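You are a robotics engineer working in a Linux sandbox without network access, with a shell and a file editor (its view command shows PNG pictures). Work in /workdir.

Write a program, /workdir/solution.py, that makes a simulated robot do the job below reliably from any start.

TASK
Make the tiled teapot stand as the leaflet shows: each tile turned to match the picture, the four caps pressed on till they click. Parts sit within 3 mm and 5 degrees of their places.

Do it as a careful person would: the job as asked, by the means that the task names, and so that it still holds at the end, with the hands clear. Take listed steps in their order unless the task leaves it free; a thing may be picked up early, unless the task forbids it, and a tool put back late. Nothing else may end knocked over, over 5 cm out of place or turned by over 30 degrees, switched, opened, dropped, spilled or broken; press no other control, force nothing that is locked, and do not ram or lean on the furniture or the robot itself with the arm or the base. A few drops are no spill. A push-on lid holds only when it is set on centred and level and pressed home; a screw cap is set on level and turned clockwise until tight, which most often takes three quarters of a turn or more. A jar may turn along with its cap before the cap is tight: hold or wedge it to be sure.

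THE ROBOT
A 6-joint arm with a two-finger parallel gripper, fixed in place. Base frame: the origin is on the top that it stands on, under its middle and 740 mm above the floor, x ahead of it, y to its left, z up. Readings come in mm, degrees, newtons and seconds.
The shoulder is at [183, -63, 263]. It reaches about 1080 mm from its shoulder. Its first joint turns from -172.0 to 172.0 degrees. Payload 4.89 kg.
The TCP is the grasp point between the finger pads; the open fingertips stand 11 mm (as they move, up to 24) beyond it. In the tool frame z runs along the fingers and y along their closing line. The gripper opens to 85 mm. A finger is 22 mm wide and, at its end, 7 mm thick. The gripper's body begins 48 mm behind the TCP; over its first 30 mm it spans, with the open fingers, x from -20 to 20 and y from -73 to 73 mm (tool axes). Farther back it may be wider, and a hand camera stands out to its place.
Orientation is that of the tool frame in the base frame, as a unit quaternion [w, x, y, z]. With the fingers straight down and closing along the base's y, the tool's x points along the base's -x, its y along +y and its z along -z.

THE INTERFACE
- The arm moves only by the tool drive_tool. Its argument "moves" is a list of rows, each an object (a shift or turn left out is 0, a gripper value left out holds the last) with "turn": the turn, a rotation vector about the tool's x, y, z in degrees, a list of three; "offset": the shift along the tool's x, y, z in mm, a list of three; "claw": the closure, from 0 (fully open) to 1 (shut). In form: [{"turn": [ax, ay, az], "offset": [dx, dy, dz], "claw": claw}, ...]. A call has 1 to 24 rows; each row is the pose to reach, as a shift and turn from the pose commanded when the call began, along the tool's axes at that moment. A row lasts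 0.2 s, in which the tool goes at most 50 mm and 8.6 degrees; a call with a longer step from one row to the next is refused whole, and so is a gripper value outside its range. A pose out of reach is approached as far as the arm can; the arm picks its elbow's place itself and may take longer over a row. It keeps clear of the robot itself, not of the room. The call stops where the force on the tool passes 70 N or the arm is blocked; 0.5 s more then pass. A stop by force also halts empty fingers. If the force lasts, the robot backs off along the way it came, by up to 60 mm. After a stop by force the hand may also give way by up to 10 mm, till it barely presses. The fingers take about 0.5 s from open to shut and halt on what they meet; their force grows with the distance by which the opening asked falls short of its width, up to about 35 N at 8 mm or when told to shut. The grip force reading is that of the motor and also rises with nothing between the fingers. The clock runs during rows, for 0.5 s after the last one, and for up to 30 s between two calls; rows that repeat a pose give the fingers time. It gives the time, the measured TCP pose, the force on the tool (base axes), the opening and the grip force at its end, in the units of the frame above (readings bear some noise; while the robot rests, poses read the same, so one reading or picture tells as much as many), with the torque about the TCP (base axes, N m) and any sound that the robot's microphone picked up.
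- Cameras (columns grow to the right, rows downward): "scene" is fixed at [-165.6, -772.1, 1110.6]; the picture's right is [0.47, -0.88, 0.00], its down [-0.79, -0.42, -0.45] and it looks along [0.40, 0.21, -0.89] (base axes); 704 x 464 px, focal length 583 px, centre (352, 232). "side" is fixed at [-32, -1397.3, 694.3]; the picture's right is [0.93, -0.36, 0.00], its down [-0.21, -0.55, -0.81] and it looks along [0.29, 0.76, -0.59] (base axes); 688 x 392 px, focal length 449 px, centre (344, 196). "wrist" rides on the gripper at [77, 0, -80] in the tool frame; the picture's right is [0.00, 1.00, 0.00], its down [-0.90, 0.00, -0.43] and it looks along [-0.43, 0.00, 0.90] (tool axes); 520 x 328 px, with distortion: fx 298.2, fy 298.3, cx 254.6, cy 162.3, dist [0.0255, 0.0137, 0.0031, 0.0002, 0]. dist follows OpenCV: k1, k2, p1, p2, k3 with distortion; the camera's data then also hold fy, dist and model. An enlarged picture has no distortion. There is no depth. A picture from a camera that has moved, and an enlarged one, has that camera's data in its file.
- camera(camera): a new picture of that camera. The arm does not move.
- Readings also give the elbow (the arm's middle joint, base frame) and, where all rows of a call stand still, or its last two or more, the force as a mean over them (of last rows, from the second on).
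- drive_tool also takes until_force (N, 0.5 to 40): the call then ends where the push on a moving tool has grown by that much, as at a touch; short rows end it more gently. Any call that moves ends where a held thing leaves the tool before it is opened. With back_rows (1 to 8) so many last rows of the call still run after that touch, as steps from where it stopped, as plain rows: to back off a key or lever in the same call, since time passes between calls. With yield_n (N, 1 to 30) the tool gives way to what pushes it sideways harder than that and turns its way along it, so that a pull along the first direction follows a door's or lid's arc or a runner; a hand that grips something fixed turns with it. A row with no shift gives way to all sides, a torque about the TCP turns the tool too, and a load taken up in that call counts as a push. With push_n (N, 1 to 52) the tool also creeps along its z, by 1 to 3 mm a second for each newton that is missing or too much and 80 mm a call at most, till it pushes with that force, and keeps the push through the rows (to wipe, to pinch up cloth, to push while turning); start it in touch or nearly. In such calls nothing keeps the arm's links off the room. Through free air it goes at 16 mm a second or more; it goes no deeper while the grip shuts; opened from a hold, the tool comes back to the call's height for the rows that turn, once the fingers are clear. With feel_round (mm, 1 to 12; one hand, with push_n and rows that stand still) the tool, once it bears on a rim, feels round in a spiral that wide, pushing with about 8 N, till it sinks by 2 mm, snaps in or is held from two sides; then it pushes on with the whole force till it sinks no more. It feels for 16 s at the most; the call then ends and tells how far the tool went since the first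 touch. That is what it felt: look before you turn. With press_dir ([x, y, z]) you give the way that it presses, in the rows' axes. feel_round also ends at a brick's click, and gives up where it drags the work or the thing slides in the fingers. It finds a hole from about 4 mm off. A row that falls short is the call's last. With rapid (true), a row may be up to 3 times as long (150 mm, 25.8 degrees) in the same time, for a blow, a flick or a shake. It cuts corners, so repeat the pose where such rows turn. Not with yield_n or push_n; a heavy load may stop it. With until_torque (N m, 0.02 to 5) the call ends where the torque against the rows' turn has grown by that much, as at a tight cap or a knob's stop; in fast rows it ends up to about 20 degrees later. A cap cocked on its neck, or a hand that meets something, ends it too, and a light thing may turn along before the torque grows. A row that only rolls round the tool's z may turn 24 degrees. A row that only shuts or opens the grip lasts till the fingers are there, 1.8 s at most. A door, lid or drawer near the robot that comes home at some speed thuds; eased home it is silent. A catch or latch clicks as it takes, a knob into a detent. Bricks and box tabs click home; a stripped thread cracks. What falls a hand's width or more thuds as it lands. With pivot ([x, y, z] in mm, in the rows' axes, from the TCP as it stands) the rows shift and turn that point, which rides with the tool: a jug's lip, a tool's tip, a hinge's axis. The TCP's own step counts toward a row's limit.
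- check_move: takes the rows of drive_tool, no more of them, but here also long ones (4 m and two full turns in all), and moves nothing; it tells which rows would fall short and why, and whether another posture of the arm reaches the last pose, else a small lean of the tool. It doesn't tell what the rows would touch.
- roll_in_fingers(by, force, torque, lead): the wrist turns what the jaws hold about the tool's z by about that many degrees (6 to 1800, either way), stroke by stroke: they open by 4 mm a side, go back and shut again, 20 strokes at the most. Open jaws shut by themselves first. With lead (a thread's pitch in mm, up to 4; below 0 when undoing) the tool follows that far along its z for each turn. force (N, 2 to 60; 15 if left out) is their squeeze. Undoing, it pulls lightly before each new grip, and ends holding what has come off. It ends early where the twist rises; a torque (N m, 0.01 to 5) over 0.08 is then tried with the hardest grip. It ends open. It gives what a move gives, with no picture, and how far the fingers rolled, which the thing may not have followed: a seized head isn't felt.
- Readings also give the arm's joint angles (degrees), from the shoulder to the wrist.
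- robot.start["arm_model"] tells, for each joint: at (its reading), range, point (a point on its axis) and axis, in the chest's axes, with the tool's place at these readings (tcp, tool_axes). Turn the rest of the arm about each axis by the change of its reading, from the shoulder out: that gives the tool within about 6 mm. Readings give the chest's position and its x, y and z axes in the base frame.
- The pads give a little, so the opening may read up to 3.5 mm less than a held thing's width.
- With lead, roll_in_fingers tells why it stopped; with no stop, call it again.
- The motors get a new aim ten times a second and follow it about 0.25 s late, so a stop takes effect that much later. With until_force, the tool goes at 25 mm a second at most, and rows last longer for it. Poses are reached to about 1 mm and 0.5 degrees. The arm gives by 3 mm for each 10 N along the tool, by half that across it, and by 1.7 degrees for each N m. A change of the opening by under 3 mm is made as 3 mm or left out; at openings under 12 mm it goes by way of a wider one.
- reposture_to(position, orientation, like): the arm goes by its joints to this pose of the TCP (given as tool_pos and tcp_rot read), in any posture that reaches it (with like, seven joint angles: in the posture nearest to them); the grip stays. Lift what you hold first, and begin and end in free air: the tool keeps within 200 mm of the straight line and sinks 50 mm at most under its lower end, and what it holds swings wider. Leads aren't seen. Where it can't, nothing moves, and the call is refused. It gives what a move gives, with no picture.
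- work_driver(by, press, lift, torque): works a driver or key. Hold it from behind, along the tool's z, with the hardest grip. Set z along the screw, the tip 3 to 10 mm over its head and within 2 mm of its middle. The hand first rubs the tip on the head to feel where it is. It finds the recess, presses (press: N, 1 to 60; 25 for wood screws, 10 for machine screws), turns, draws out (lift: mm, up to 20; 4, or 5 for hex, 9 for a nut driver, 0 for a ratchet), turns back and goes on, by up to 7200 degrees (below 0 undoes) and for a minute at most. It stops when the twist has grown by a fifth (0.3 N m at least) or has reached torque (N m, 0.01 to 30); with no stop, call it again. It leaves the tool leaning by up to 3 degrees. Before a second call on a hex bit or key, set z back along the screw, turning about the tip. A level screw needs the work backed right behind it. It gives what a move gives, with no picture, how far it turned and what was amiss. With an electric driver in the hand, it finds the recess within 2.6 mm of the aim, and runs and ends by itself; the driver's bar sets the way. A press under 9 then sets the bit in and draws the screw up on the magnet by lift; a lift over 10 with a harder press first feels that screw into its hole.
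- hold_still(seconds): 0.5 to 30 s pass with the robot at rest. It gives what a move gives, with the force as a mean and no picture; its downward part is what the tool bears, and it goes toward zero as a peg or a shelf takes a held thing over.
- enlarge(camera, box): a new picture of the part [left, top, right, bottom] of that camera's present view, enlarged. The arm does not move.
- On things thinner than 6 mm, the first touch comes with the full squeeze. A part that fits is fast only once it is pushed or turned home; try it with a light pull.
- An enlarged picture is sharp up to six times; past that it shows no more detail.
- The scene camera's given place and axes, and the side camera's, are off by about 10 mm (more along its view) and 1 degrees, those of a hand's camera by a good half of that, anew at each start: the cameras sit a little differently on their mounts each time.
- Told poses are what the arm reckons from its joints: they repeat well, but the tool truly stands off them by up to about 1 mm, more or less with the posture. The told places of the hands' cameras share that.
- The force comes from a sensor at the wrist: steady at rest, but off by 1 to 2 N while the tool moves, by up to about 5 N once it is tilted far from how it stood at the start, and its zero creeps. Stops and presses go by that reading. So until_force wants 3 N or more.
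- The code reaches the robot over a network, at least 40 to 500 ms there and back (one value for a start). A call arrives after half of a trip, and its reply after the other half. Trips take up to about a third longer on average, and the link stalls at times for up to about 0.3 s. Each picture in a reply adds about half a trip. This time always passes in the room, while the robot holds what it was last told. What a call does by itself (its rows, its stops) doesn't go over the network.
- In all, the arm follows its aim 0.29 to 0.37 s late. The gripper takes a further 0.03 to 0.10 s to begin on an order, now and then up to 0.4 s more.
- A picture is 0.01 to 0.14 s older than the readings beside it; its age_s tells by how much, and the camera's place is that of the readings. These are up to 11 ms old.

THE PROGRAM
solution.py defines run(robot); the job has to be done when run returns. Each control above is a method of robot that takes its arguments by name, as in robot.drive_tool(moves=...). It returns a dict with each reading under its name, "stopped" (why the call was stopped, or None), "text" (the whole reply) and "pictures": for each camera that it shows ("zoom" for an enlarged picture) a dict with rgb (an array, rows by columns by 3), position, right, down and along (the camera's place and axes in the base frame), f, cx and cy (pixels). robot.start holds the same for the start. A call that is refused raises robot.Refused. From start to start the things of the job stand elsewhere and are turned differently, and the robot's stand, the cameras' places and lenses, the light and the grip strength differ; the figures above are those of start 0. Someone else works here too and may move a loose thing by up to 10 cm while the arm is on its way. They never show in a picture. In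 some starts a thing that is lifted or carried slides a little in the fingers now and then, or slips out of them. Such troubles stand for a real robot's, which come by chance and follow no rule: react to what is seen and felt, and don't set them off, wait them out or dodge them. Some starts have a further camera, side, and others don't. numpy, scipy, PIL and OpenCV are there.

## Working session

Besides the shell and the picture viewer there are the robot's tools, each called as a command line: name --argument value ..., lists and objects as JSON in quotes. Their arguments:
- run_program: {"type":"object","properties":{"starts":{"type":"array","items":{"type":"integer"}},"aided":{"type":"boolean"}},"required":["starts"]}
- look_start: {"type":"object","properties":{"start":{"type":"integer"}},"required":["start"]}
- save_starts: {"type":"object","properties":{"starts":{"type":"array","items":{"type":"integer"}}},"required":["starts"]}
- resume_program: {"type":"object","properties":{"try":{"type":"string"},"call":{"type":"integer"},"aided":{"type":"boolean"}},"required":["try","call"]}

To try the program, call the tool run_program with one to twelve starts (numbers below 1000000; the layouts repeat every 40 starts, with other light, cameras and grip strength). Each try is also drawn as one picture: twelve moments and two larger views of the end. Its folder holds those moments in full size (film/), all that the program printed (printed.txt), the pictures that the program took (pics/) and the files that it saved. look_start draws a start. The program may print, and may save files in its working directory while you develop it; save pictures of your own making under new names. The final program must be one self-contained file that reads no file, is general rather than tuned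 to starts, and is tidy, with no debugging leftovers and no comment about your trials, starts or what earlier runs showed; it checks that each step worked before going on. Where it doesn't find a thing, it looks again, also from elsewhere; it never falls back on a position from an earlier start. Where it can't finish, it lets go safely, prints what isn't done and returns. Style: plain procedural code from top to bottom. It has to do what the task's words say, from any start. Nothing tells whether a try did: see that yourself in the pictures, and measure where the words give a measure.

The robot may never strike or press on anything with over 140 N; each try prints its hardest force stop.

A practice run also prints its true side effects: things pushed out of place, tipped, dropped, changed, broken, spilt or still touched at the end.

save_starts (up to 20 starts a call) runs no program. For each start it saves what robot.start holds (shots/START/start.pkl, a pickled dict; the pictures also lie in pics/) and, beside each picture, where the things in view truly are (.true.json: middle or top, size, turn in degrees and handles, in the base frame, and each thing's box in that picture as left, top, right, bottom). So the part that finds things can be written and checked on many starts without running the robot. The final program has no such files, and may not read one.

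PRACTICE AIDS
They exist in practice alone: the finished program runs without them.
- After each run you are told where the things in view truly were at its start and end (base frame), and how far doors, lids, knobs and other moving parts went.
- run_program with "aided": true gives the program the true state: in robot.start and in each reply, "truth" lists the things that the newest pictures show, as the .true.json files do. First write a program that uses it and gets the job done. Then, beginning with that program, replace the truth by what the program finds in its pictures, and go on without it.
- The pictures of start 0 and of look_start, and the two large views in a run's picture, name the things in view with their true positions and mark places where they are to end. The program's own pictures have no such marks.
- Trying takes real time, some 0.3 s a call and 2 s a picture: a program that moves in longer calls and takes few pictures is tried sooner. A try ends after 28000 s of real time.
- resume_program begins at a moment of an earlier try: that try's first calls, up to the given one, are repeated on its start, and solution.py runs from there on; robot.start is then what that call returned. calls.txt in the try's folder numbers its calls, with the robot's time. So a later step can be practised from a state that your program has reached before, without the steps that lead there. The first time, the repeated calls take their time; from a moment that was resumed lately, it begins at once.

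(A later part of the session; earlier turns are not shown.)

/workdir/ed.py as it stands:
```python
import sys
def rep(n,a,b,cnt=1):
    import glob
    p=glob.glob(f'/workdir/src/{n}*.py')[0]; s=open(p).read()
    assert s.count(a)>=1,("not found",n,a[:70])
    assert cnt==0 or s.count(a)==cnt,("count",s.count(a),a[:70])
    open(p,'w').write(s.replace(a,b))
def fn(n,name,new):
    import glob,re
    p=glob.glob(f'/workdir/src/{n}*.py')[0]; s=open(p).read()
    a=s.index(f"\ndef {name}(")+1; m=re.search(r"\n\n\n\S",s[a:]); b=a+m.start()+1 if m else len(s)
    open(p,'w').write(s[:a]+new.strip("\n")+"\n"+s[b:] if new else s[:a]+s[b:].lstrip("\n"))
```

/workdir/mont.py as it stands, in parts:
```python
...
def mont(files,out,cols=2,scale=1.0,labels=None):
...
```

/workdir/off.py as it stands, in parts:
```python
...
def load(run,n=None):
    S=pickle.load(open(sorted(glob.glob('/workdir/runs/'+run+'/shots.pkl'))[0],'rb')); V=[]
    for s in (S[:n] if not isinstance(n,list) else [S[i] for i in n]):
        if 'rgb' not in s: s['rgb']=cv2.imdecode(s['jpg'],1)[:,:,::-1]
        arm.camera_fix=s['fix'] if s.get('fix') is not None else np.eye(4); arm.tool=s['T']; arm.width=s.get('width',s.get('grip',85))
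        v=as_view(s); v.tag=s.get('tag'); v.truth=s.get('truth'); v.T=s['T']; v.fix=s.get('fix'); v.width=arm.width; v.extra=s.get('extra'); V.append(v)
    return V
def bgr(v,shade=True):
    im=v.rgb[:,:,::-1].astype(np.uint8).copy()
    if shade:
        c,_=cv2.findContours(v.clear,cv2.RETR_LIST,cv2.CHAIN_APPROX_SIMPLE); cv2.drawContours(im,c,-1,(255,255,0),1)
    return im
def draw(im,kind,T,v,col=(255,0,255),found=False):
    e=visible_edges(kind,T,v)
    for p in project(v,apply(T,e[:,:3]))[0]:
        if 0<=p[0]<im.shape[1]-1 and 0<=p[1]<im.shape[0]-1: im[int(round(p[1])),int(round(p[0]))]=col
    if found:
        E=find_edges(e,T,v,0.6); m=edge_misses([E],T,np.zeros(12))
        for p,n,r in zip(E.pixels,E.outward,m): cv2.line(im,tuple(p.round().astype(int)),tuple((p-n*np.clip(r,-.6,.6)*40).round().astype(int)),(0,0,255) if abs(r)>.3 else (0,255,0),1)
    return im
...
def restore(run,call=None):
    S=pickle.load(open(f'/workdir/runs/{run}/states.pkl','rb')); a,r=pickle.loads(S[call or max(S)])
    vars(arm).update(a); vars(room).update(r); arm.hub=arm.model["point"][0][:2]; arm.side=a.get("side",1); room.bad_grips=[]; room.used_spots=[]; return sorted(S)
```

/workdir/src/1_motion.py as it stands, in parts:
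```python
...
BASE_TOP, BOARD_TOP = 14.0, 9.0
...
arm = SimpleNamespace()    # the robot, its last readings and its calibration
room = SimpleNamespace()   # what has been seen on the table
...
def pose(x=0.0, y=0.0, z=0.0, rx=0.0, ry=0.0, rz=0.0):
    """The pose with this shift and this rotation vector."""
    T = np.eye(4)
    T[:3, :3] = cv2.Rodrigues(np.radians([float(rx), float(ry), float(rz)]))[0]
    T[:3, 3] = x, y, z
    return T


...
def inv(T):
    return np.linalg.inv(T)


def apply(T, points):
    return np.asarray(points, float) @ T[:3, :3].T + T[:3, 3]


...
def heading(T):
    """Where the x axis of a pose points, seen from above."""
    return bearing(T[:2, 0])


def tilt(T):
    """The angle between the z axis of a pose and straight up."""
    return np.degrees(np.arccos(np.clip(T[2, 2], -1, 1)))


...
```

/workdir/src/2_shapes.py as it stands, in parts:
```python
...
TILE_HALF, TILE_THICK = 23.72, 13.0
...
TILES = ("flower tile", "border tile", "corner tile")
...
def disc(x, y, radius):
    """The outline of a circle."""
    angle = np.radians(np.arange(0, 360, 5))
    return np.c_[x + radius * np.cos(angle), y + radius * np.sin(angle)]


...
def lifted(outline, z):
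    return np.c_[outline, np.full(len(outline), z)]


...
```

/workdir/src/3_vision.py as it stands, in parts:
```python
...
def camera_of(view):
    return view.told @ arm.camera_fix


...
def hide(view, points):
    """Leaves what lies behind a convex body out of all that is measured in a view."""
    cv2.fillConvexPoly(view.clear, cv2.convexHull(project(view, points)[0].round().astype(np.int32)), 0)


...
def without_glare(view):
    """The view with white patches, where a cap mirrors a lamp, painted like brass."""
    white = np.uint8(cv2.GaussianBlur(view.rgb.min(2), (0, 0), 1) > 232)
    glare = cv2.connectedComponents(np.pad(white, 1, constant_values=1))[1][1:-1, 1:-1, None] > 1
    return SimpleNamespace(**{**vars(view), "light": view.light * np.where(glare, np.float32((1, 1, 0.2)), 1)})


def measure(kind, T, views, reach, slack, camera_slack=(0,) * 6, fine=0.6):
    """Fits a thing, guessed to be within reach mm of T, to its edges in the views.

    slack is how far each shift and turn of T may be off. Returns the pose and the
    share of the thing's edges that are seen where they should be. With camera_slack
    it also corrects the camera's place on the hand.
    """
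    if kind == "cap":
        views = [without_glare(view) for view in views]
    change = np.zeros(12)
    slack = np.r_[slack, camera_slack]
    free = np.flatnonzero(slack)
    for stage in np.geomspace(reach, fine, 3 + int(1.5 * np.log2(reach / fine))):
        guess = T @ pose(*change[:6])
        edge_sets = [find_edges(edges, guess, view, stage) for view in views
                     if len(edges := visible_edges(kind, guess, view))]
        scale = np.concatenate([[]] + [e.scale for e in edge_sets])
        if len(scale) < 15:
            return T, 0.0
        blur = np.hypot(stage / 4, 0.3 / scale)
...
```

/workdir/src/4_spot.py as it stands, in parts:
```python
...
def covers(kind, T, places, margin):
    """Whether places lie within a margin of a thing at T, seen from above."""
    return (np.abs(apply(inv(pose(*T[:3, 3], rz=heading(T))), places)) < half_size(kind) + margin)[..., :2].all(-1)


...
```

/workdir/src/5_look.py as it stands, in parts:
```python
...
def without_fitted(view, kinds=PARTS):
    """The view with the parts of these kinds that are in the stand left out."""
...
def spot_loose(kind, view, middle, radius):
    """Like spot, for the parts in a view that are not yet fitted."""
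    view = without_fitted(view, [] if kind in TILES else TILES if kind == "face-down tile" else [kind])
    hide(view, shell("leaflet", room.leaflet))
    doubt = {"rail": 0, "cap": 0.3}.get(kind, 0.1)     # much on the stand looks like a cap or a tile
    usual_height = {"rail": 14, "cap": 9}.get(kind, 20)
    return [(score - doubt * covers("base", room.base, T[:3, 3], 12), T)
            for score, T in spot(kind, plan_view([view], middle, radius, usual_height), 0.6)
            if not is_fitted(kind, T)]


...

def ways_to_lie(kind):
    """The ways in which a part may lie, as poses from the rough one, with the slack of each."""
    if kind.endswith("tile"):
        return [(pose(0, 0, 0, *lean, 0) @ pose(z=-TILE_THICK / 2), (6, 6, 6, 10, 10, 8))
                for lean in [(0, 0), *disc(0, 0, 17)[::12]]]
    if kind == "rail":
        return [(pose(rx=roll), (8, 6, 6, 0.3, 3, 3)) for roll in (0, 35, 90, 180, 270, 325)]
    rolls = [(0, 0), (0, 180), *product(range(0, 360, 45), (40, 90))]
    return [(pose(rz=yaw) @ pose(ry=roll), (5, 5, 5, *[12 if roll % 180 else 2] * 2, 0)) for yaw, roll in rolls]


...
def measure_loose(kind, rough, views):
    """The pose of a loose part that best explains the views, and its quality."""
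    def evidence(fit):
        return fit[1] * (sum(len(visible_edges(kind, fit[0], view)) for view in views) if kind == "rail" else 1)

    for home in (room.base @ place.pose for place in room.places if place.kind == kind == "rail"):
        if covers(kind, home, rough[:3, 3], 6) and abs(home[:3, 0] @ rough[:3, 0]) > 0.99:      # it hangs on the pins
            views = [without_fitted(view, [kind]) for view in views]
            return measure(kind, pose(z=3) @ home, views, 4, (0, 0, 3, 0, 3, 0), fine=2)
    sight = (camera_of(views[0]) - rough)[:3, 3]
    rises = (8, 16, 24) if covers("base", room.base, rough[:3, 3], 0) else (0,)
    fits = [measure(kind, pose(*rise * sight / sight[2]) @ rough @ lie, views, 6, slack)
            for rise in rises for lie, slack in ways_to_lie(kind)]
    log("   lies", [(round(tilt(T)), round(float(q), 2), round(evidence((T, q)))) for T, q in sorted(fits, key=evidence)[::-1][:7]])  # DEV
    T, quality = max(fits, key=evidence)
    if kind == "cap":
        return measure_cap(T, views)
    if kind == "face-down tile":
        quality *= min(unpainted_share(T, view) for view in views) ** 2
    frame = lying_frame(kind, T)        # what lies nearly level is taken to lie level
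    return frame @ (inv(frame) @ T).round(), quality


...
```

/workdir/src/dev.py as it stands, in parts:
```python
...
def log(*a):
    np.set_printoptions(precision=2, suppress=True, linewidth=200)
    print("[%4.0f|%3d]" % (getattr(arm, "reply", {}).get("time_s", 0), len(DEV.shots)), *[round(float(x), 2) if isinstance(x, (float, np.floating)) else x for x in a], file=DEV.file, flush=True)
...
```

View /workdir/tmp/a.png

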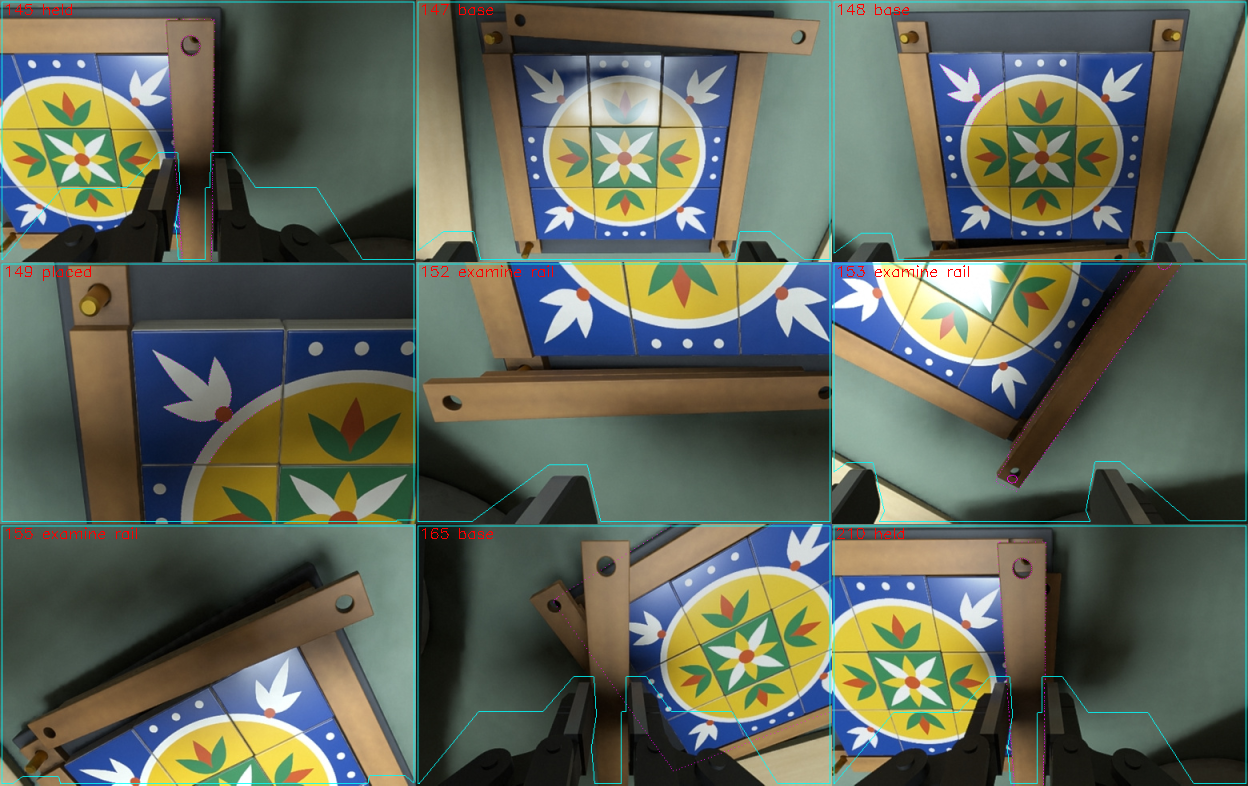

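```bash
cd /workdir && rm -rf tmp/src_045 && cp -r src tmp/src_045 && cat > t19.py <<'E'
from off import *
ims=[]
for run,call,idx in (('043_start29',757,[151,154,157]),('043_start24',728,[168,169,170,237])):
    ii=sorted({k for i in idx for k in (i,i+1,i+2)}); V=dict(zip(ii,load(run,ii))); restore(run,call); arm.held=None
    for i in idx:
        f=spot_loose('rail',V[i],room.middle,200); print(run,i,[(round(float(s),2),apply(inv(room.base),T[:3,3]).round(),round(heading(T)-heading(room.base))) for s,T in f])
        if f and V[i+1].focal>310:
            t=time.time(); T,q=measure_loose('rail',f[0][1],[V[i+1],V[i+2]]); print('   ->',apply(inv(room.base),T[:3,3]),tilt(T),q,time.time()-t)
            ims+=[draw(bgr(V[k]),'rail',T,V[k],found=True) for k in (i+1,i+2)]
mont(ims,'tmp/a.png',3,0.8)
E
python t19.py; python - <<'E'
from ed import *
rep(3,'''def measure(kind, T, views''','''def without_yellow(view):
    """The view with the yellow middle of the stand's picture, against which wood does not show, painted grey."""
    middle = SimpleNamespace(**{**vars(view), "clear": np.ones_like(view.clear)})
    hide(middle, apply(room.base, lifted(disc(0, 0, 60), BASE_TOP + TILE_THICK)))
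    yellow = (middle.clear == 0) & (cv2.GaussianBlur(np.log(view.rgb + 10), (0, 0), 0.7) @ (-2, 3, -1) > 0.25)
    rgb = np.where(yellow[..., None], view.rgb[..., 1:2], view.rgb)
    return SimpleNamespace(**{**vars(view), "rgb": rgb, "light": (rgb + 6) ** 2.2})


def measure(kind, T, views''')
rep(3,'''        views = [without_glare(view) for view in views]
''','''        views = [without_glare(view) for view in views]
    if kind == "rail":
        views = [without_yellow(view) for view in views]
''')
rep(5,'''    view = without_fitted(view, [] if kind in TILES else TILES if kind == "face-down tile" else [kind])
''','''    alike = [] if kind in TILES else TILES if kind == "face-down tile" else [kind]
    view = without_fitted(without_yellow(view) if kind == "rail" else view, alike)
''')
rep(5,'''def ways_to_lie(kind):''','''def ways_to_lie(kind, on_stand):''')
rep(5,'''        return [(pose(rx=roll), (8, 6, 6, 0.3, 3, 3)) for roll in (0, 35, 90, 180, 270, 325)]''','''        return [(pose(ry=slope) @ pose(rx=roll), (8, 6, 6, 0.3, 3, 3))
                for slope, roll in product((0, 8, -8) if on_stand else (0,), (0, 35, 90, 180, 270, 325))]''')
rep(5,'''        if covers(kind, home, rough[:3, 3], 6) and abs(home[:3, 0] @ rough[:3, 0]) > 0.99:      # it hangs on the pins
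            views = [without_fitted(view, [kind]) for view in views]
            return measure(kind, pose(z=3) @ home, views, 4, (0, 0, 3, 0, 3, 0), fine=2)
    sight = (camera_of(views[0]) - rough)[:3, 3]
    rises = (8, 16, 24) if covers("base", room.base, rough[:3, 3], 0) else (0,)
    fits = [measure(kind, pose(*rise * sight / sight[2]) @ rough @ lie, views, 6, slack)
            for rise in rises for lie, slack in ways_to_lie(kind)]''','''        if covers(kind, home, rough[:3, 3], 6) and abs(home[:3, 0] @ rough[:3, 0]) > 0.99:
            bare = [without_fitted(view, [kind]) for view in views]
            T, quality = measure(kind, pose(z=3) @ home, bare, 4, (0, 0, 3, 0, 3, 0), fine=2)
            if quality > 0.7:       # it hangs on the pins
                return T, quality
    sight, on_stand = (camera_of(views[0]) - rough)[:3, 3], covers("base", room.base, rough[:3, 3], 20)
    fits = [measure(kind, pose(*rise * sight / sight[2]) @ rough @ lie, views, 6, slack)
            for rise in ((0, 8, 16, 24) if on_stand else (0,)) for lie, slack in ways_to_lie(kind, on_stand)]''')
E
python t19.py
```

```text
043_start29 151 [(0.82, array([-98.,  45.,  14.]), 92)]
[   0|  0]    lies [(178, 0.48, 277), (35, 0.49, 276), (90, 0.45, 262), (0, 0.42, 240), (35, 0.4, 228), (90, 0.41, 208)]
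   -> [-90.62  35.18  27.63] 177.87631487375683 0.48188405797101447 0.3876376152038574
043_start29 154 [(0.8, array([-81.,  25.,  14.]), 83)]
   -> [-82.     0.    23.85] 178.3010271324646 0.546742209631728 0.03569531440734863
043_start29 157 [(0.73, array([-92.,  22.,  14.]), 86)]
   -> [-82.     0.    29.36] 179.93369302567905 0.22869955156950672 0.03649640083312988
043_start24 168 []
043_start24 169 []
043_start24 170 []
043_start24 237 [(0.63, array([ 8., 44., 14.]), 0)]
[   0|  0]    lies [(180, 0.71, 406), (180, 0.71, 406), (179, 0.61, 353), (1, 0.51, 285), (0, 0.5, 280), (0, 0.5, 280), (35, 0.46, 262)]
   -> [ 4.54 53.7  34.18] 180.0 0.7067137809187279 1.1373436450958252
043_start29 151 [(0.82, array([-98.,  45.,  14.]), 92)]
[   0|  0]    lies [(176, 0.69, 398), (171, 0.67, 387), (171, 0.67, 385), (173, 0.65, 373), (174, 0.62, 358), (175, 0.62, 357), (175, 0.62, 355)]
   -> [-87.7   23.09  33.01] 176.45003567827317 0.6908023483365949 5.617190599441528
043_start29 154 [(0.8, array([-81.,  25.,  14.]), 83)]
[   0|  0]    lies [(170, 0.77, 443), (170, 0.77, 441), (170, 0.77, 441), (170, 0.77, 440), (170, 0.76, 439), (170, 0.76, 439), (170, 0.76, 438)]
   -> [-87.79  17.24  33.27] 170.46463559285425 0.7717770034843205 4.966754198074341
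043_start29 157 [(0.73, array([-92.,  22.,  14.]), 86)]
[   0|  0]    lies [(170, 0.86, 541), (170, 0.86, 540), (170, 0.86, 540), (170, 0.86, 540), (170, 0.86, 540), (170, 0.86, 540), (170, 0.85, 538)]
   -> [-87.51  16.83  32.99] 170.27928817686816 0.8580968280467446 5.290510416030884
043_start24 168 []
043_start24 169 []
043_start24 170 []
043_start24 237 [(0.87, array([14., 42., 14.]), 0)]
[   0|  0]    lies [(180, 0.85, 489), (180, 0.85, 488), (180, 0.84, 486), (180, 0.84, 485), (180, 0.84, 483), (180, 0.84, 481), (179, 0.63, 362)]
   -> [ 4.57 53.69 34.21] 180.0 0.8498233215547704 5.72227931022644
```

View /workdir/tmp/a.png

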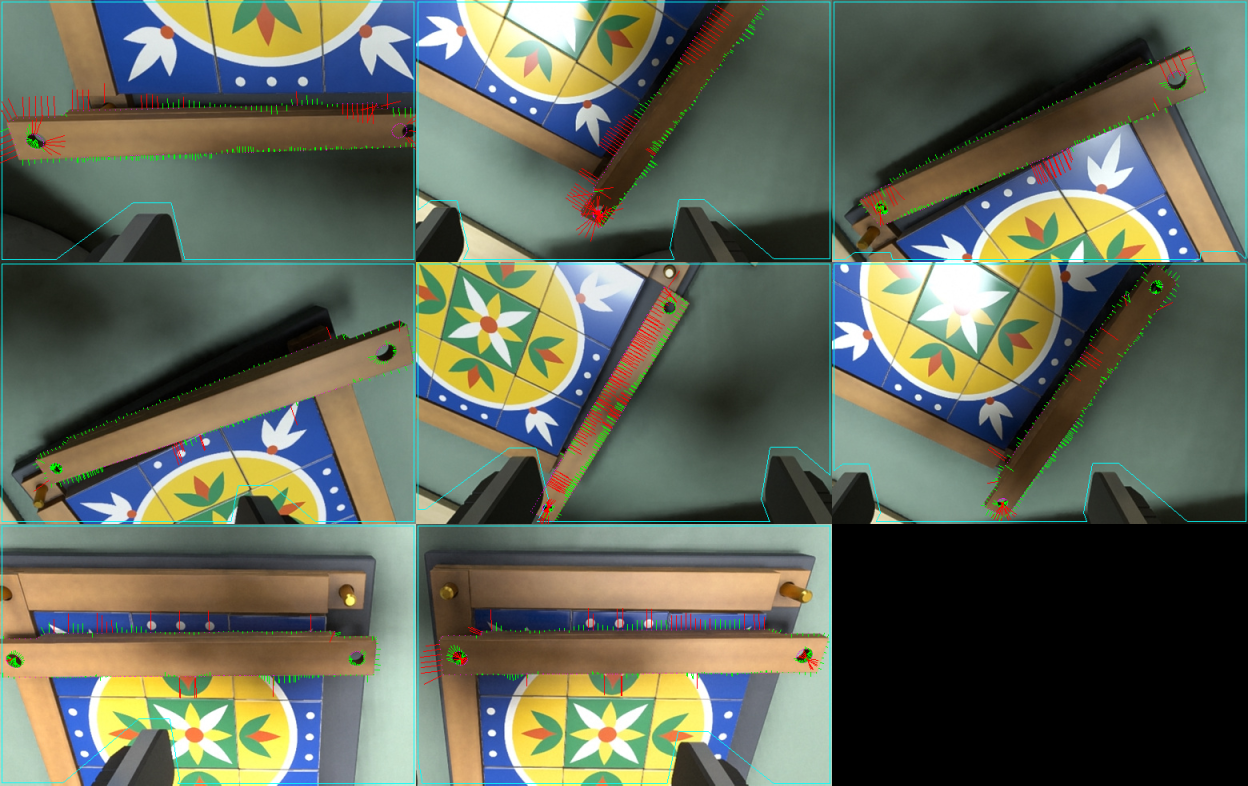

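```bash
cd /workdir && ls && cat build.sh && wc -l src/*.py && cat src/6_handle.py
```

```text
__pycache__
ba.py
ba2.py
build.sh
ed.py
fake.py
lg
lib0.py
lint.py
mont.py
off.py
pics
rect.py
runs
shotmont.py
shots
show.py
solution.py
src
start0
survey.py
t1.py
t10.py
t11.py
t12.py
t13.py
t14.py
t15.py
t16.py
t17.py
t18.py
t19.py
t5.py
t6.py
t7.py
t8.py
t9.py
tilefit.py
tmp
#!/bin/bash
# ./build.sh dev [extra] | final
cd /workdir
if [ "$1" = final ]; then cat src/[0-9]_*.py | grep -v '# DEV$' > solution.py; else cat src/[0-9]_*.py src/dev.py $2 > solution.py; fi
python -m py_compile solution.py && wc -l solution.py
  455 src/1_motion.py
  140 src/2_shapes.py
  169 src/3_vision.py
   95 src/4_spot.py
  337 src/5_look.py
  554 src/6_handle.py
  116 src/7_main.py
   33 src/collect.py
   51 src/dev.py
   16 src/x_exp.py
    1 src/x_res.py
 1967 total


# ---------------------------------------------------------------- picking up and setting down

def lying_frame(kind, T):
    """The frame of a loose part that has the most upright of its axes for z."""
    if kind == "cap":
        T = pose(*T[:3, 3], rz=bearing(T[:2, 2])) @ pose(ry=tilt(T))
        turns = [pose(ry=angle) for angle in (0, -90, 180)]
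    else:
        turns = [pose(rx=angle) for angle in (0, 90, 180, 270)]
    frame = min((T @ turn for turn in turns), key=tilt)
    return pose(*T[:3, 3], rz=heading(frame)) if tilt(frame) < (8 if kind == "cap" else 2) else frame


def grasp_pose(place, T, frame, pitch):
    """The tool pose that grips a part at T across the y axis of a frame on it, and the width."""
    kind = place.kind
    half = np.abs((inv(frame) @ T)[:3, :3]).round() @ half_size(kind)
    if kind == "cap":
        half = np.where(np.abs((inv(frame) @ T)[:3, 2]) > 0.7, CAP_HALF, half_size(kind)[0])
    # A rail is held by its top alone, unless it can go straight in as a lower one.
    below = 6 - half[2] if kind == "rail" and tilt(T) + tilt(place.pose) > 45 else half[2] - 2
    slope = np.radians(abs(pitch))
    aside = 11 * np.cos(slope)
    if kind == "cap" and pitch:
        aside = min(aside, (below * np.cos(slope) - 1) / np.sin(slope))
    low_corner = np.array([-11 * np.sign(pitch), 0, tip_reach(2 * half[1])])
    # A rail is held so far off its middle that the camera sees one of its ends.
    along = 93 - (arm.camera_mount @ arm.camera_fix)[0, 3] if kind == "rail" else 0
    grasp = frame @ pose(along - aside * np.sign(pitch), 0, -below, rx=180) @ pose(ry=pitch) @ pose(*-low_corner)
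    too_low = max(0, 1.5 - fingertips(grasp, 2 * half[1])[:, 2].min())
    return pose(*frame[:3, 2] * too_low / frame[2, 2]) @ grasp, 2 * half[1]


def fingertips(T, width):
    """The outer corners of the fingertips, opened a little from this width."""
    return apply(T, box_corners((-11, -width / 2 - 10, tip_reach(width)), (11, width / 2 + 10, tip_reach(width))))


def clutter_map(kind, T, view):
    """Where a view shows edges of things other than the part at T.

    Round a part on the bare table, all that is not table stands higher, and counts much more.
    """
    scale = project(view, T[:3, 3])[1]
    shades = cv2.GaussianBlur(np.log(view.rgb + 15), (0, 0), 0.6 * scale)
    steepness = length(np.dstack(np.gradient(shades, axis=(0, 1)))) * scale
    higher = (shades[..., 1] - shades[..., 0] < table_greenness() - 0.15) & (T[2, 3] < 11)
    bare = SimpleNamespace(**{**vars(view), "clear": view.clear.copy()})
    for corner in box_corners((-1.5, -1.5, 0), (1.5, 1.5, 0)):
        hide(bare, shell(kind, T) + corner)
    return np.float32((steepness > 0.13) + 7 * higher) * bare.clear


def under_fingers(frame, width):
    """Points in the plane of a frame on which the fingers come down to grip something this wide."""
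    across = width / 2 + np.arange(1, 14)
    return apply(frame, np.dstack(np.meshgrid(np.arange(-13, 14), np.r_[across, -across], 0)))


def clutter(frame, width, views, maps):
    """How cluttered the ground under the open fingers is."""
    ground = under_fingers(frame, width)
    return np.mean([sample(one, project(view, ground)[0]) for view, one in zip(views, maps)])


def seats(place, grip, width):
    """The poses in the base's frame in which a part that is held like this can be put in."""
    # With the camera over the stand, a cap is seen against the table, not against the wood.
    yaw = bearing((room.base - room.base @ place.pose)[:2, 3]) if place.kind == "cap" else present_yaw()
    found = []
    for turn in range(0, 360, place.symmetry):
        seat = place.pose @ pose(rz=turn)
        T = pose(*place.entry) @ seat @ inv(grip)
        if tilt(T) > 155 and (place.closing is None or abs(T[place.closing, 1]) > 0.9):
            found.append((abs(wrap(yaw_and_lean(room.base @ T)[0] - yaw)), turn, seat, room.base @ T))
    for _, _, seat, T in sorted(found):
        if all(can_be_at(T @ pose(rz=turn), width + 10) for turn in (-3, 3)):
            yield seat


def on_the_stand(points):
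    """Whether any of the points lies in a pin or in a part that is fitted."""
    points = apply(inv(room.base), points)
    return bool(((length(np.abs(points[..., :2]) - PIN_AT) < 5) & (points[..., 2] < 37)).any()) or any(
        box_distance(apply(inv(place.seen), points), -half_size(place.kind), half_size(place.kind)).min() < 0.5
        for place in room.places if place.seen is not None)


def likeness(kind, A, B):
    """From 0 to 1, how nearly the fingers come down on the same ground at two poses of their tips."""
    between = inv(A) @ B
    return np.exp(-length(between[:2, 3] / (8 if kind == "cap" else 20, 3.5))) * (abs(between[1, 1]) > 0.9)


def grasp_plans(place, T, views):
    """Ways to grip a part, the best first: the tool pose, the width, how the tool has to stand
    to set the part down, and whether the grip lets it go straight to its place."""
    kind, frame = place.kind, lying_frame(place.kind, T)
    maps = [clutter_map(kind, T, view) for view in views]
    turn_over = upset(T, place) > 50
    on_side = abs(tilt(T) - 90) < 45
    # Close to the robot's shoulder, a part can be put in only with the tool leaning away from it.
    lean = 10 * np.ceil(max(0, 197 - reach_of(apply(room.base, place.pose[:3, 3] + place.entry))) / 38)
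    turns = range(0, 360, (90 if on_side else 15) if kind == "cap" else 180 if kind == "rail" or on_side else 90)
    shifts = {"rail": (0, 25, -25, 50), "cap": (0, 6, -6, 12, -12)}.get(kind, (0, 12, -12, 24, -24))
    # A part is turned over by leaning the hand one way to pick it up and another to set it down.
    flips = {"rail": [(0, pose(rx=50)), (0, pose(rx=-50))], "cap": [(50, pose(ry=-33))]}.get(kind, [(50, pose(ry=-47))])
    plans = []
    for turn, shift, aside in product(turns, shifts, (0, 3.2, -3.2)):
        turned = frame @ pose(rz=turn) @ pose(shift, aside)
        grasp, width = grasp_pose(place, T, turned, 0)
        cost = 200 * clutter(turned, width, views, maps) + 10 * (inv(turned) @ grasp)[2, 3]
        tips = grasp @ pose(z=tip_reach(width))
        cost += 300 * on_the_stand(under_fingers(tips, width))
        cost += 200 * sum(likeness(kind, tips, bad) for bad in room.bad_grips)
        cost += abs(wrap(heading(turned) - present_yaw())) / 40 + 8 * abs(aside) + (30 + abs(shift) if shift else 0)
        for pitch in (0,) if shift else (0, 10, -10, 20, -20, 30, -30, 40, 50):
            grasp, width = grasp_pose(place, T, turned, pitch)
            tight = max(0, 15 - hand_room(grasp, width + 9))
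            plans.append((cost + tight + abs(pitch) + 100, grasp, width, pose(ry=pitch), False))
            if not turn_over and abs(pitch) == lean and not shift:
                plans.append((cost + tight, grasp, width, pose(ry=pitch), True))
            for stance in (stance for first, stance in flips if turn_over and pitch == first):
                if upset(pose(rx=180) @ stance @ inv(grasp) @ T, place) < upset(T, place) - 30:
                    plans.append((cost + tight, grasp, width, stance, False))
    for cost, grasp, width, stance, direct in sorted(plans, key=lambda plan: plan[0]):
        if hand_height(grasp) > 2 and can_be_at(grasp, width + 9):
            seat = next(seats(place, inv(grasp) @ T, width), None)
            if not direct or (seat is not None and best_posture(grasp)[1] == arm.side):
                log("plan cost", cost, "yaw", yaw_and_lean(grasp)[0], "lean", 180 - tilt(grasp), "stance", numbers(stance)[3:], direct, "room", hand_room(grasp, width + 9))  # DEV
                yield grasp, width, stance, direct


def hold(width):
    """Drives the fingers to this opening and waits for them."""
    move(arm.aim, width=width)


def sits_in_fingers():
    """Measures how the part sits in the fingers. False if it is gone, or has slid beyond telling.

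    One picture gives a tile's whole pose, but that of a plain part only while it stays as it was gripped.
    """
    DEV.tag = "held"  # DEV
    held = arm.held
    slack = {"rail": (4, 0.1, 0.1, 0.1, 0.6, 0.1), "cap": (2, 2, 0.1, 0.5, 0.5, 0)}.get(held.kind, (6, 6, 6, 9, 9, 9))
    view = take_view(shell(held.kind, arm.tool @ held.grip), 10, of_held=True)
    expected = arm.tool @ held.grip
    for reach in (2.5, 6, 12) if held.kind in TILES else (2.5,):
        T, quality = measure(held.kind, expected, [view], reach, slack)
        log("held", numbers(inv(arm.tool) @ T @ inv(expected) @ arm.tool)[3:], (inv(arm.tool) @ T)[:3, 3] - held.grip[:3, 3], "at", (inv(arm.tool) @ T)[:3, 3], "q", quality, "w", arm.width, dev_truth(held.kind, T)); dev_mark(held.kind, T)  # DEV
        stayed = shifted(held.kind, T, expected) < (4 if not held.direct else 1.6 if held.kind == "cap" else 2.6)
        if (stayed and quality > 0.5) or (held.kind in TILES and quality > 0.7):
            held.grip = inv(arm.tool) @ T
            return True
    return False


def check_grip():
    """Makes sure how the part sits in the fingers. A tile may mirror a lamp, so the hand is then turned for it."""
    if sits_in_fingers():
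        return
    here, turns = arm.aim, (60, -60) if arm.held.kind in TILES else ()
    if not (any(travel(here @ pose(rz=turn)) and sits_in_fingers() for turn in turns) and travel(here)):
        raise Trouble(f"the {arm.held.kind} has slid in the fingers")


def rake_in(T):
    """Draws the nearer end of a rail at T, which lies crosswise and too far out, towards the robot."""
    point = min(apply(T, [(-70, 0, 0), (70, 0, 0)]), key=reach_of)
    way = unit(np.cross(T[:3, 0], UP))
    way *= np.sign(way @ to_easy_reach(point))
    for yaw in yaws_near(bearing(-way), 15)[:5]:
        start = downward(point - 34 * way + 2 * UP, yaw, 30 * np.cross(UP, way)) @ pose(z=-tip_reach(0))
        end = pose(*70 * way) @ start
        if travel(above(start, 35), 0, [start, end]):
            if feel_towards(start, step=3) < 1:
                feel_towards(end, 8, 4)
            move(pose(*40 * UP - 5 * way) @ arm.aim, step=15)
            return


def pick_up(place, T, views):
    """Picks up the part at T; if possible so that it can go straight to its place."""
    kind, up = place.kind, lying_frame(place.kind, T)[:3, 2]
    for grasp, width, stance, direct in grasp_plans(place, T, views):
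        if abs(arm.width - width - 9) > 1:
            hold(width + 9)
        if travel(above(grasp, 45, up), None, [grasp]):
            break
    else:
        if kind == "rail" and reach_of(T[:3, 3]) > 850:
            rake_in(T)
        raise Trouble(f"the {kind} is out of the hand's reach")
    room.bad_grips.append(grasp @ pose(z=tip_reach(width)))     # till it has proved good

    DEV.tag = "pregrasp"  # DEV
    now, quality = measure(kind, T, [take_view(shell(kind, T), 10)], 3, (2, 2, 0.5, 0.3, 0.3, 1))
    log("pregrasp", numbers(inv(T) @ now), quality); dev_mark(kind, now)  # DEV
    if quality < (0.35 if kind in TILES else 0.5) or apart(now, T) > 2.5:
        raise Trouble(f"the {kind} is no longer where it was seen")
    grasp = pose(*(now - T)[:2, 3]) @ grasp
    move(above(grasp, 18, up), step=15)
    if feel_towards(grasp, step=3) > 1:
        move(above(grasp, 30, up), step=15)
        raise Trouble(f"the fingers met something on their way round the {kind}")

    hold(max(0, width - 14))
    log("gripped", arm.width, "of", width, "force", arm.force, numbers(inv(grasp) @ arm.tool))  # DEV
    if not -4.5 < arm.width - width < 2:
        hold(width + 9)
        raise Trouble(f"the fingers missed the {kind}")
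    grip = inv(arm.tool) @ now
    arm.held = SimpleNamespace(kind=kind, width=width, grasp=grasp, stance=stance, grip=pose(y=-grip[1, 3]) @ grip,
                               direct=direct and wrist_side() == arm.side)
    if feel_towards(above(grasp, 40), 10, 4) or not (kind in TILES or sits_in_fingers()):
        feel_towards(grasp, 4, 4)
        release()
        raise Trouble(f"the {kind} did not come up cleanly")
    room.bad_grips.pop()
    room.hints = [hint for hint in room.hints if not covers(kind, T, hint.pose[:3, 3], 8)]


def release():
    """Opens the fingers just enough and draws them away."""
    held, arm.held = arm.held, None
    hold(held.width + 6)
    move(arm.aim @ pose(z=-30), step=10)


def tipping_stroke(held, T):
    """The stroke from T on in which a rail or tile is let go of that has to tip over; else nothing.

    The hand cannot lean far enough for that, so it draws the part over its lower edge.
    """
    flat_rail = held.kind == "rail" and abs(held.grip[2, 2]) > 0.9
    if tilt(T) > 140 or not (flat_rail or held.kind == "face-down tile"):
        return []
    return line(T, pose(*2 * UP - 90 * unit(T[:3, 2] * (1, 1, 0))) @ T, 31)


def resting_pose(held, middle, yaw):
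    """The tool pose with this yaw that sets a held part down at a spot."""
    T = downward(middle, yaw) @ held.stance
    T = pose(*middle - (T @ held.grip)[:3, 3]) @ T
    return pose(z=-np.r_[shell(held.kind, T @ held.grip), fingertips(T, held.width)][:, 2].min()) @ T


def has_room(held, T, taken):
    """Whether the hand at T and the part that it holds keep clear of what lies at these places."""
    for P in (T, *tipping_stroke(held, T)):
        middles, radii = hand_balls(P, held.width)
        if (hand_height(P) < -20 or hand_room(P, held.width) < 20
                or (length(taken[:, None] + 12 * UP - middles) < radii + 20).any()):
            return False
    return not covers(held.kind, lying_frame(held.kind, T @ held.grip), taken, 36).any()


def resting_poses(held):
    """Tool poses that set a held part down on the bare table; the last one puts it back where it lay."""
    for middle, taken in free_spots():
        poses = [resting_pose(held, middle, yaw) for yaw in yaws_near(present_yaw(), 15)]
        poses = [T for T in poses if has_room(held, T, taken)]
        if poses:
            taken = taken_now(middle, 125 if held.kind == "rail" else 60)
            yield from (T for T in poses if has_room(held, T, taken))
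    yield held.grasp


def set_down():
    """Sets the held part down, to be picked up anew."""
    held = arm.held
    T = next((T for T in resting_poses(held) if travel(pose(z=30) @ T, None, [T, *tipping_stroke(held, T)])), None)
    if T is None:
        raise Trouble(f"there is nowhere to set the {held.kind} down")
    feel_towards(pose(z=-6) @ T, 5, 3)
    log("set down", arm.tool[2, 3] - T[2, 3], numbers(arm.tool @ held.grip)[:3], tilt(arm.tool @ held.grip))  # DEV
    for kind in (held.kind, *TILES) if held.kind == "face-down tile" else (held.kind,):
        add_hint(kind, at_height(arm.tool @ held.grip, 8), 1.5)
    room.used_spots.append((T @ held.grip)[:3, 3])
    stroke = tipping_stroke(held, arm.aim)
    if stroke:
        arm.held = None
        drive(stroke, held.width + 6, from_row=1)
    else:
        release()


def has_dropped_in(place, T):
    """Whether a rail or cap at T is down in this place, where it cannot be gripped anew."""
    return place.kind not in TILES and any(shifted(place.kind, T @ pose(rz=turn), room.base @ place.pose) < 3
                                           for turn in range(0, 360, place.symmetry))


def fetch(place):
    """Gets a part for a place into the hand, by way of the bare table if it lies badly.

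    Returns False if the place turns out to have its part already.
    """
    for _ in range(6):
        if found := find_part(place):
            if has_dropped_in(place, found[0]):
                return False
            pick_up(place, *found)
        elif place.kind in TILES and (found := find_part(room.turned_up)):
            pick_up(room.turned_up, *found)
        else:
            raise Trouble(f"no {place.kind} is to be found")
        if arm.held.direct:
            return True
        set_down()
    raise Trouble(f"no {place.kind} could be turned the right way up")


# ---------------------------------------------------------------- putting parts in

def check_base():
    """Looks whether the base still stands where it did, and measures it anew if not."""
    T, quality = measure("base", room.base, corner_views(square_yaw()), 3, (2, 2, 0, 0, 0, 1))
    log("base check", numbers(inv(room.base) @ T)[[0, 1, 5]], quality); dev_mark("base", T)  # DEV
    if quality < 0.5 or shifted("base", T, room.base) > 1.2:
        measure_base(12 if quality < 0.5 else 4)


def take_side(place):
    """Puts the wrist beyond the tool for a place too near the robot for the elbow to fold up for it.

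    The arm's small errors change with the side, so the base is then measured anew.
    """
    side = 1 if reach_of(apply(room.base, place.pose[:3, 3])) - half_size(place.kind)[0] > 295 else -1
    if side != arm.side:
        arm.side = side
        measure_base(4)


def line_up(goal, lift):
    """Holds the part this high over its goal, approaching anew if the arm lands badly."""
    grip = arm.held.grip
    T = pose(z=lift) @ goal @ inv(grip)
    ends = np.outer((-1, 1), half_size(arm.held.kind) * (1, 1, 0))
    for attempt in range(3):
        move(pose(2, 2, 3) @ T @ pose(rz=1.2 + 0.1 * attempt), T, T)
        off = (apply(arm.tool @ grip, ends) - apply(goal, ends))[:, :2]
        if length(off).max() < 0.65:
            break
    log("lined up", attempt, off.ravel())  # DEV


def lower(place, goal):
    """Lowers the held part towards its goal, feeling round for the pins if it bears on them.

    Returns whether it has gone in. One that has slid onto a pin is not pulled off again.
    """
    def height():
        return (arm.tool @ arm.held.grip - goal)[2, 3]

    line_up(goal, place.lift)
    feel_towards(pose(z=-place.lift - (0 if place.entry[2] else 2.5)) @ arm.aim)
    log("lowered", numbers(inv(goal) @ arm.tool @ arm.held.grip), "F", arm.force, arm.reply["wrist_torque"])  # DEV
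    gone_in = place.lift - 8.5 if place.kind == "rail" else 4.5
    for width in () if place.kind in TILES else (1.5, 3):
        if height() > gone_in:
            push_down(8, feel_round=width)
            log("felt round", numbers(inv(goal) @ arm.tool @ arm.held.grip), "F", arm.force, arm.reply["wrist_torque"])  # DEV
    if height() < -1:
        move(pose(z=-height()) @ arm.aim)
    return height() < gone_in and apart(arm.tool @ arm.held.grip, goal) < 6


def slot_middle(place):
    """How far the middle of the gap that a tile goes into lies off its place, along y."""
    sides = [other.seen[1, 3] + np.sign(place.pose[1, 3] - other.pose[1, 3]) * half_size(other.kind)[1]
             for other in room.places if other.seen is not None
             and 1 < abs(other.pose[1, 3] - place.pose[1, 3]) < 50
             and abs(other.pose[0, 3] - place.pose[0, 3]) < half_size(other.kind)[0]]
    return np.mean(sides) - place.pose[1, 3] if place.kind in TILES and len(sides) == 2 else 0.0


def put_in(place):
    """Lowers the held part into its place and lets go of it there."""
    check_base()
    for attempt, dy in enumerate((0, 0.6, -0.6, 0, 1.1, -1.1) if place.kind in TILES else (0, 0, 0, 0)):
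        if attempt == 3:
            measure_base(3)
        for seat in seats(place, arm.held.grip, arm.held.width):
            home = room.base @ pose(y=dy + slot_middle(place)) @ seat
            goal = pose(*room.base[:3, :3] @ place.entry) @ home
            T = goal @ inv(arm.held.grip)
            if travel(pose(z=40) @ T, None, [T]):
                break
        else:
            raise Trouble(f"the arm cannot bring the {place.kind} to its place like this")
        check_grip()
        if lower(place, goal):
            if place.kind == "border tile" and place.entry[0]:
                move(pose(z=1) @ arm.aim)
                feel_towards(pose(*(home - goal)[:2, 3]) @ arm.aim)
            release()
            return
        move(pose(z=12) @ arm.aim, step=6)
    raise Trouble(f"the {place.kind} does not go into its place")


def fingertips_to(point, yaws):
    """Brings the shut fingertips to a point in the base's frame, as upright as the arm can."""
    point = apply(room.base, point)
    axes = np.cross(UP, [unit(to_easy_reach(point)), -room.leaflet[:3, 0]])
    yaws = sorted(heading(room.base) + np.array(yaws), key=lambda yaw: abs(wrap(yaw - present_yaw())))
    for lean, axis, skew, yaw in product((0, 4, 8, 13, 19), axes, (0, 10, -10), yaws):
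        T = downward(point + 0.14 * lean * UP, yaw + skew, lean * axis) @ pose(z=-tip_reach(0))
        if travel(T, 0, [pose(z=-20) @ T]):
            return
    raise Trouble("the fingertips cannot get to the stand")


def measure_placed(place, views):
    """The pose in the base's frame at which the views show the part in a place, or None."""
    slack = (5, 5, 0.2, 1, 1, 4) if place.kind in TILES else (0.3, 0.1, 0.1, 0, 0, 0.05)
    guesses = [room.base @ pose(x) @ place.pose for x in np.unique(np.linspace(0, place.entry[0], 3))]
    T, quality = max((measure(place.kind, T, views, 4, slack) for T in guesses), key=lambda fit: fit[1])
    log("placed", place.kind, (inv(room.base) @ T - place.pose)[:3, 3], numbers(inv(room.base @ place.pose) @ T)[3:], "q", quality); dev_mark(place.kind, T)  # DEV
    return inv(room.base) @ T if quality > (0.6 if place.kind in TILES else 0.45) else None


def look_at_placed(place):
    """Looks closely at the tile or rail in a place. Returns its pose in the base's frame, or None."""
    DEV.tag = "placed"  # DEV
    home = room.base @ place.pose
    yaw = present_yaw() if place.kind in TILES else bearing((home - room.base)[:2, 3])
    for turn in (0, 50, -50):
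        if look_at(home[:3, 3], 190, yaws_near(yaw + turn)):
            view = take_view(shell(place.kind, home), 18)
            seen = measure_placed(place, [view if place.kind in TILES else without_fitted(view)])
            if seen is not None:
                return seen
    return None


def sticks_out(place, seen):
    """The directions in which a tile is in the way of an upper rail or a tile that is still to come."""
    ways = []
    for other in room.places if place.kind in TILES else ():
        x, y = (other.pose - place.pose)[:2, 3].round()
        rail, tile = other.kind == "rail" and 0 < abs(x) < 50, x == 0 and abs(y) == TILE_PITCH
        if other.seen is None and (rail or tile):
            way = np.sign((x, 0, 0) if rail else (0, y, 0))
            if ((shell(place.kind, seen) - place.pose[:3, 3]) @ way).max() > (24.7 if rail else 25):
                ways.append(way)
    return ways


def sits_well(place, seen):
    """Whether a part seen like this is near enough to its place and leaves room for its neighbours."""
    if seen is None or sticks_out(place, seen):
        return False
    off = numbers(inv(place.pose) @ seen)
    return length(off[:3]) < 2.4 and length(off[3:]) < 4


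def nudge(start, way, distance, force):
    """Lowers the shut fingertips to a point in the base's frame, and pushes sideways from there."""
    fingertips_to(start + 19 * UP, bearing(way) + np.array([0, 180]))
    if feel_towards(pose(z=-19) @ arm.aim, step=4) > 2:
        raise Trouble("the fingertips met something on the stand")
    way = room.base[:3, :3] @ way
    feel_towards(pose(*distance * way) @ arm.aim, force, force / 3)
    log("pushed", distance, arm.force, (inv(room.base) @ arm.tool)[:3, 3])  # DEV
    move(pose(*-4 * way) @ arm.aim, pose(*25 * UP - 4 * way) @ arm.aim)


def push_tile_in(place, seen, extra):
    """Pushes a tile, from the side on which it sticks out, up to its place."""
    out = sticks_out(place, seen)[0]
    start = seen[:3, 3] * (1, 1, 0) + (TILE_HALF + FINGER_HALF + 3) * out + (BASE_TOP + 5) * UP
    nudge(start, -out, (seen - place.pose)[:3, 3] @ out + 2.8 + extra, 8)


def press_rail(place):
    """Presses a rail down, end by end, till both ends are felt to be at their height.

    An end that bears on a shoulder of its joint is pushed outward and rubbed lengthwise, by turns.
    """
    heights, out = [np.inf], unit(place.pose[:3, 3] * (1, 1, 0))
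    for vigour, end in product((0, 1.3, 0, 2.2, 0, 2.2, 0), (-1, 1)):
        point = apply(place.pose, (55 * end, 0, 0))
        fingertips_to(point + 36 * UP, heading(place.pose) + np.array([0, 180]))
        heights.append(feel_towards(pose(z=-36) @ arm.aim, 10, 3) - half_size("rail")[2])
        log("rail top", tip_height(), heights[-1], arm.force)  # DEV
        if heights[-1] > 3 and vigour:
            way = -2.75 * end * (room.base @ place.pose)[:3, 0] - 4 * UP
            move(pose(z=-3 * vigour) @ arm.aim, pose(*vigour * way) @ arm.aim, step=1)
            log("rubbed", tip_height(), arm.force)  # DEV
        move(pose(z=25) @ arm.aim)
        if heights[-1] > 3 and not vigour:
            nudge(point - (FINGER_HALF + 13) * out + 8 * UP, out, 7, 3)
        if np.abs(heights[-2:]).max() < 1.6:
            return
    raise Trouble("the rail does not lie flat in its place")


def press_cap(place):
    """Presses a cap down on its pin, harder and harder, till it clicks."""
    for _ in range(2):
        if arm.clicks:
            return
        fingertips_to(place.pose[:3, 3] + 22 * UP, range(0, 360, 45))
        if not 5 < feel_towards(pose(z=-22) @ arm.aim, 4) < 12:
            raise Trouble("the cap is not felt on its pin")
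        log("cap top", tip_height(), arm.force)  # DEV
        for force in (30, 42, 52):
            push_down(force)
            log("pressed", force, tip_height(), arm.force)  # DEV
            if arm.clicks:
                break
        move(pose(z=45) @ arm.aim, step=10)
    if not arm.clicks:
        raise Trouble("the cap does not click")


def settle(place):
    """Brings the part that is in a place fully home, and makes sure that it is."""
    place.seen = None
    add_hint(place.kind, room.base @ place.pose, 3)
    if place.kind == "cap":
        press_cap(place)
    if place.kind == "rail":
        press_rail(place)
        check_base()
    for attempt in range(5):
        seen = place.pose if place.kind == "cap" else look_at_placed(place)
        if sits_well(place, seen):
            place.seen = seen
            room.hints = [hint for hint in room.hints if apart(hint.pose, room.base @ seen) > 10]
            return
        if seen is None or not sticks_out(place, seen):
            break
        push_tile_in(place, seen, 0.3 * attempt)
    raise Trouble(f"the {place.kind} does not sit in its place")


def review(littered):
    """Looks over the tiles, and settles any that has shifted. On a littered stand one may be hidden."""
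    DEV.tag = "review"  # DEV
    check_base()
    views = [take_view(shell("base", room.base)) for yaw in square_yaw() + np.array([0, 180])
             if look_at(apply(room.base, 27 * UP), 250, yaws_near(yaw))]
    for place in (place for place in room.places if place.kind in TILES):
        seen = measure_placed(place, views)
        if sits_well(place, seen):
            place.seen = seen
        elif place.seen is not None and (seen is not None or not littered):
            settle(place)
```

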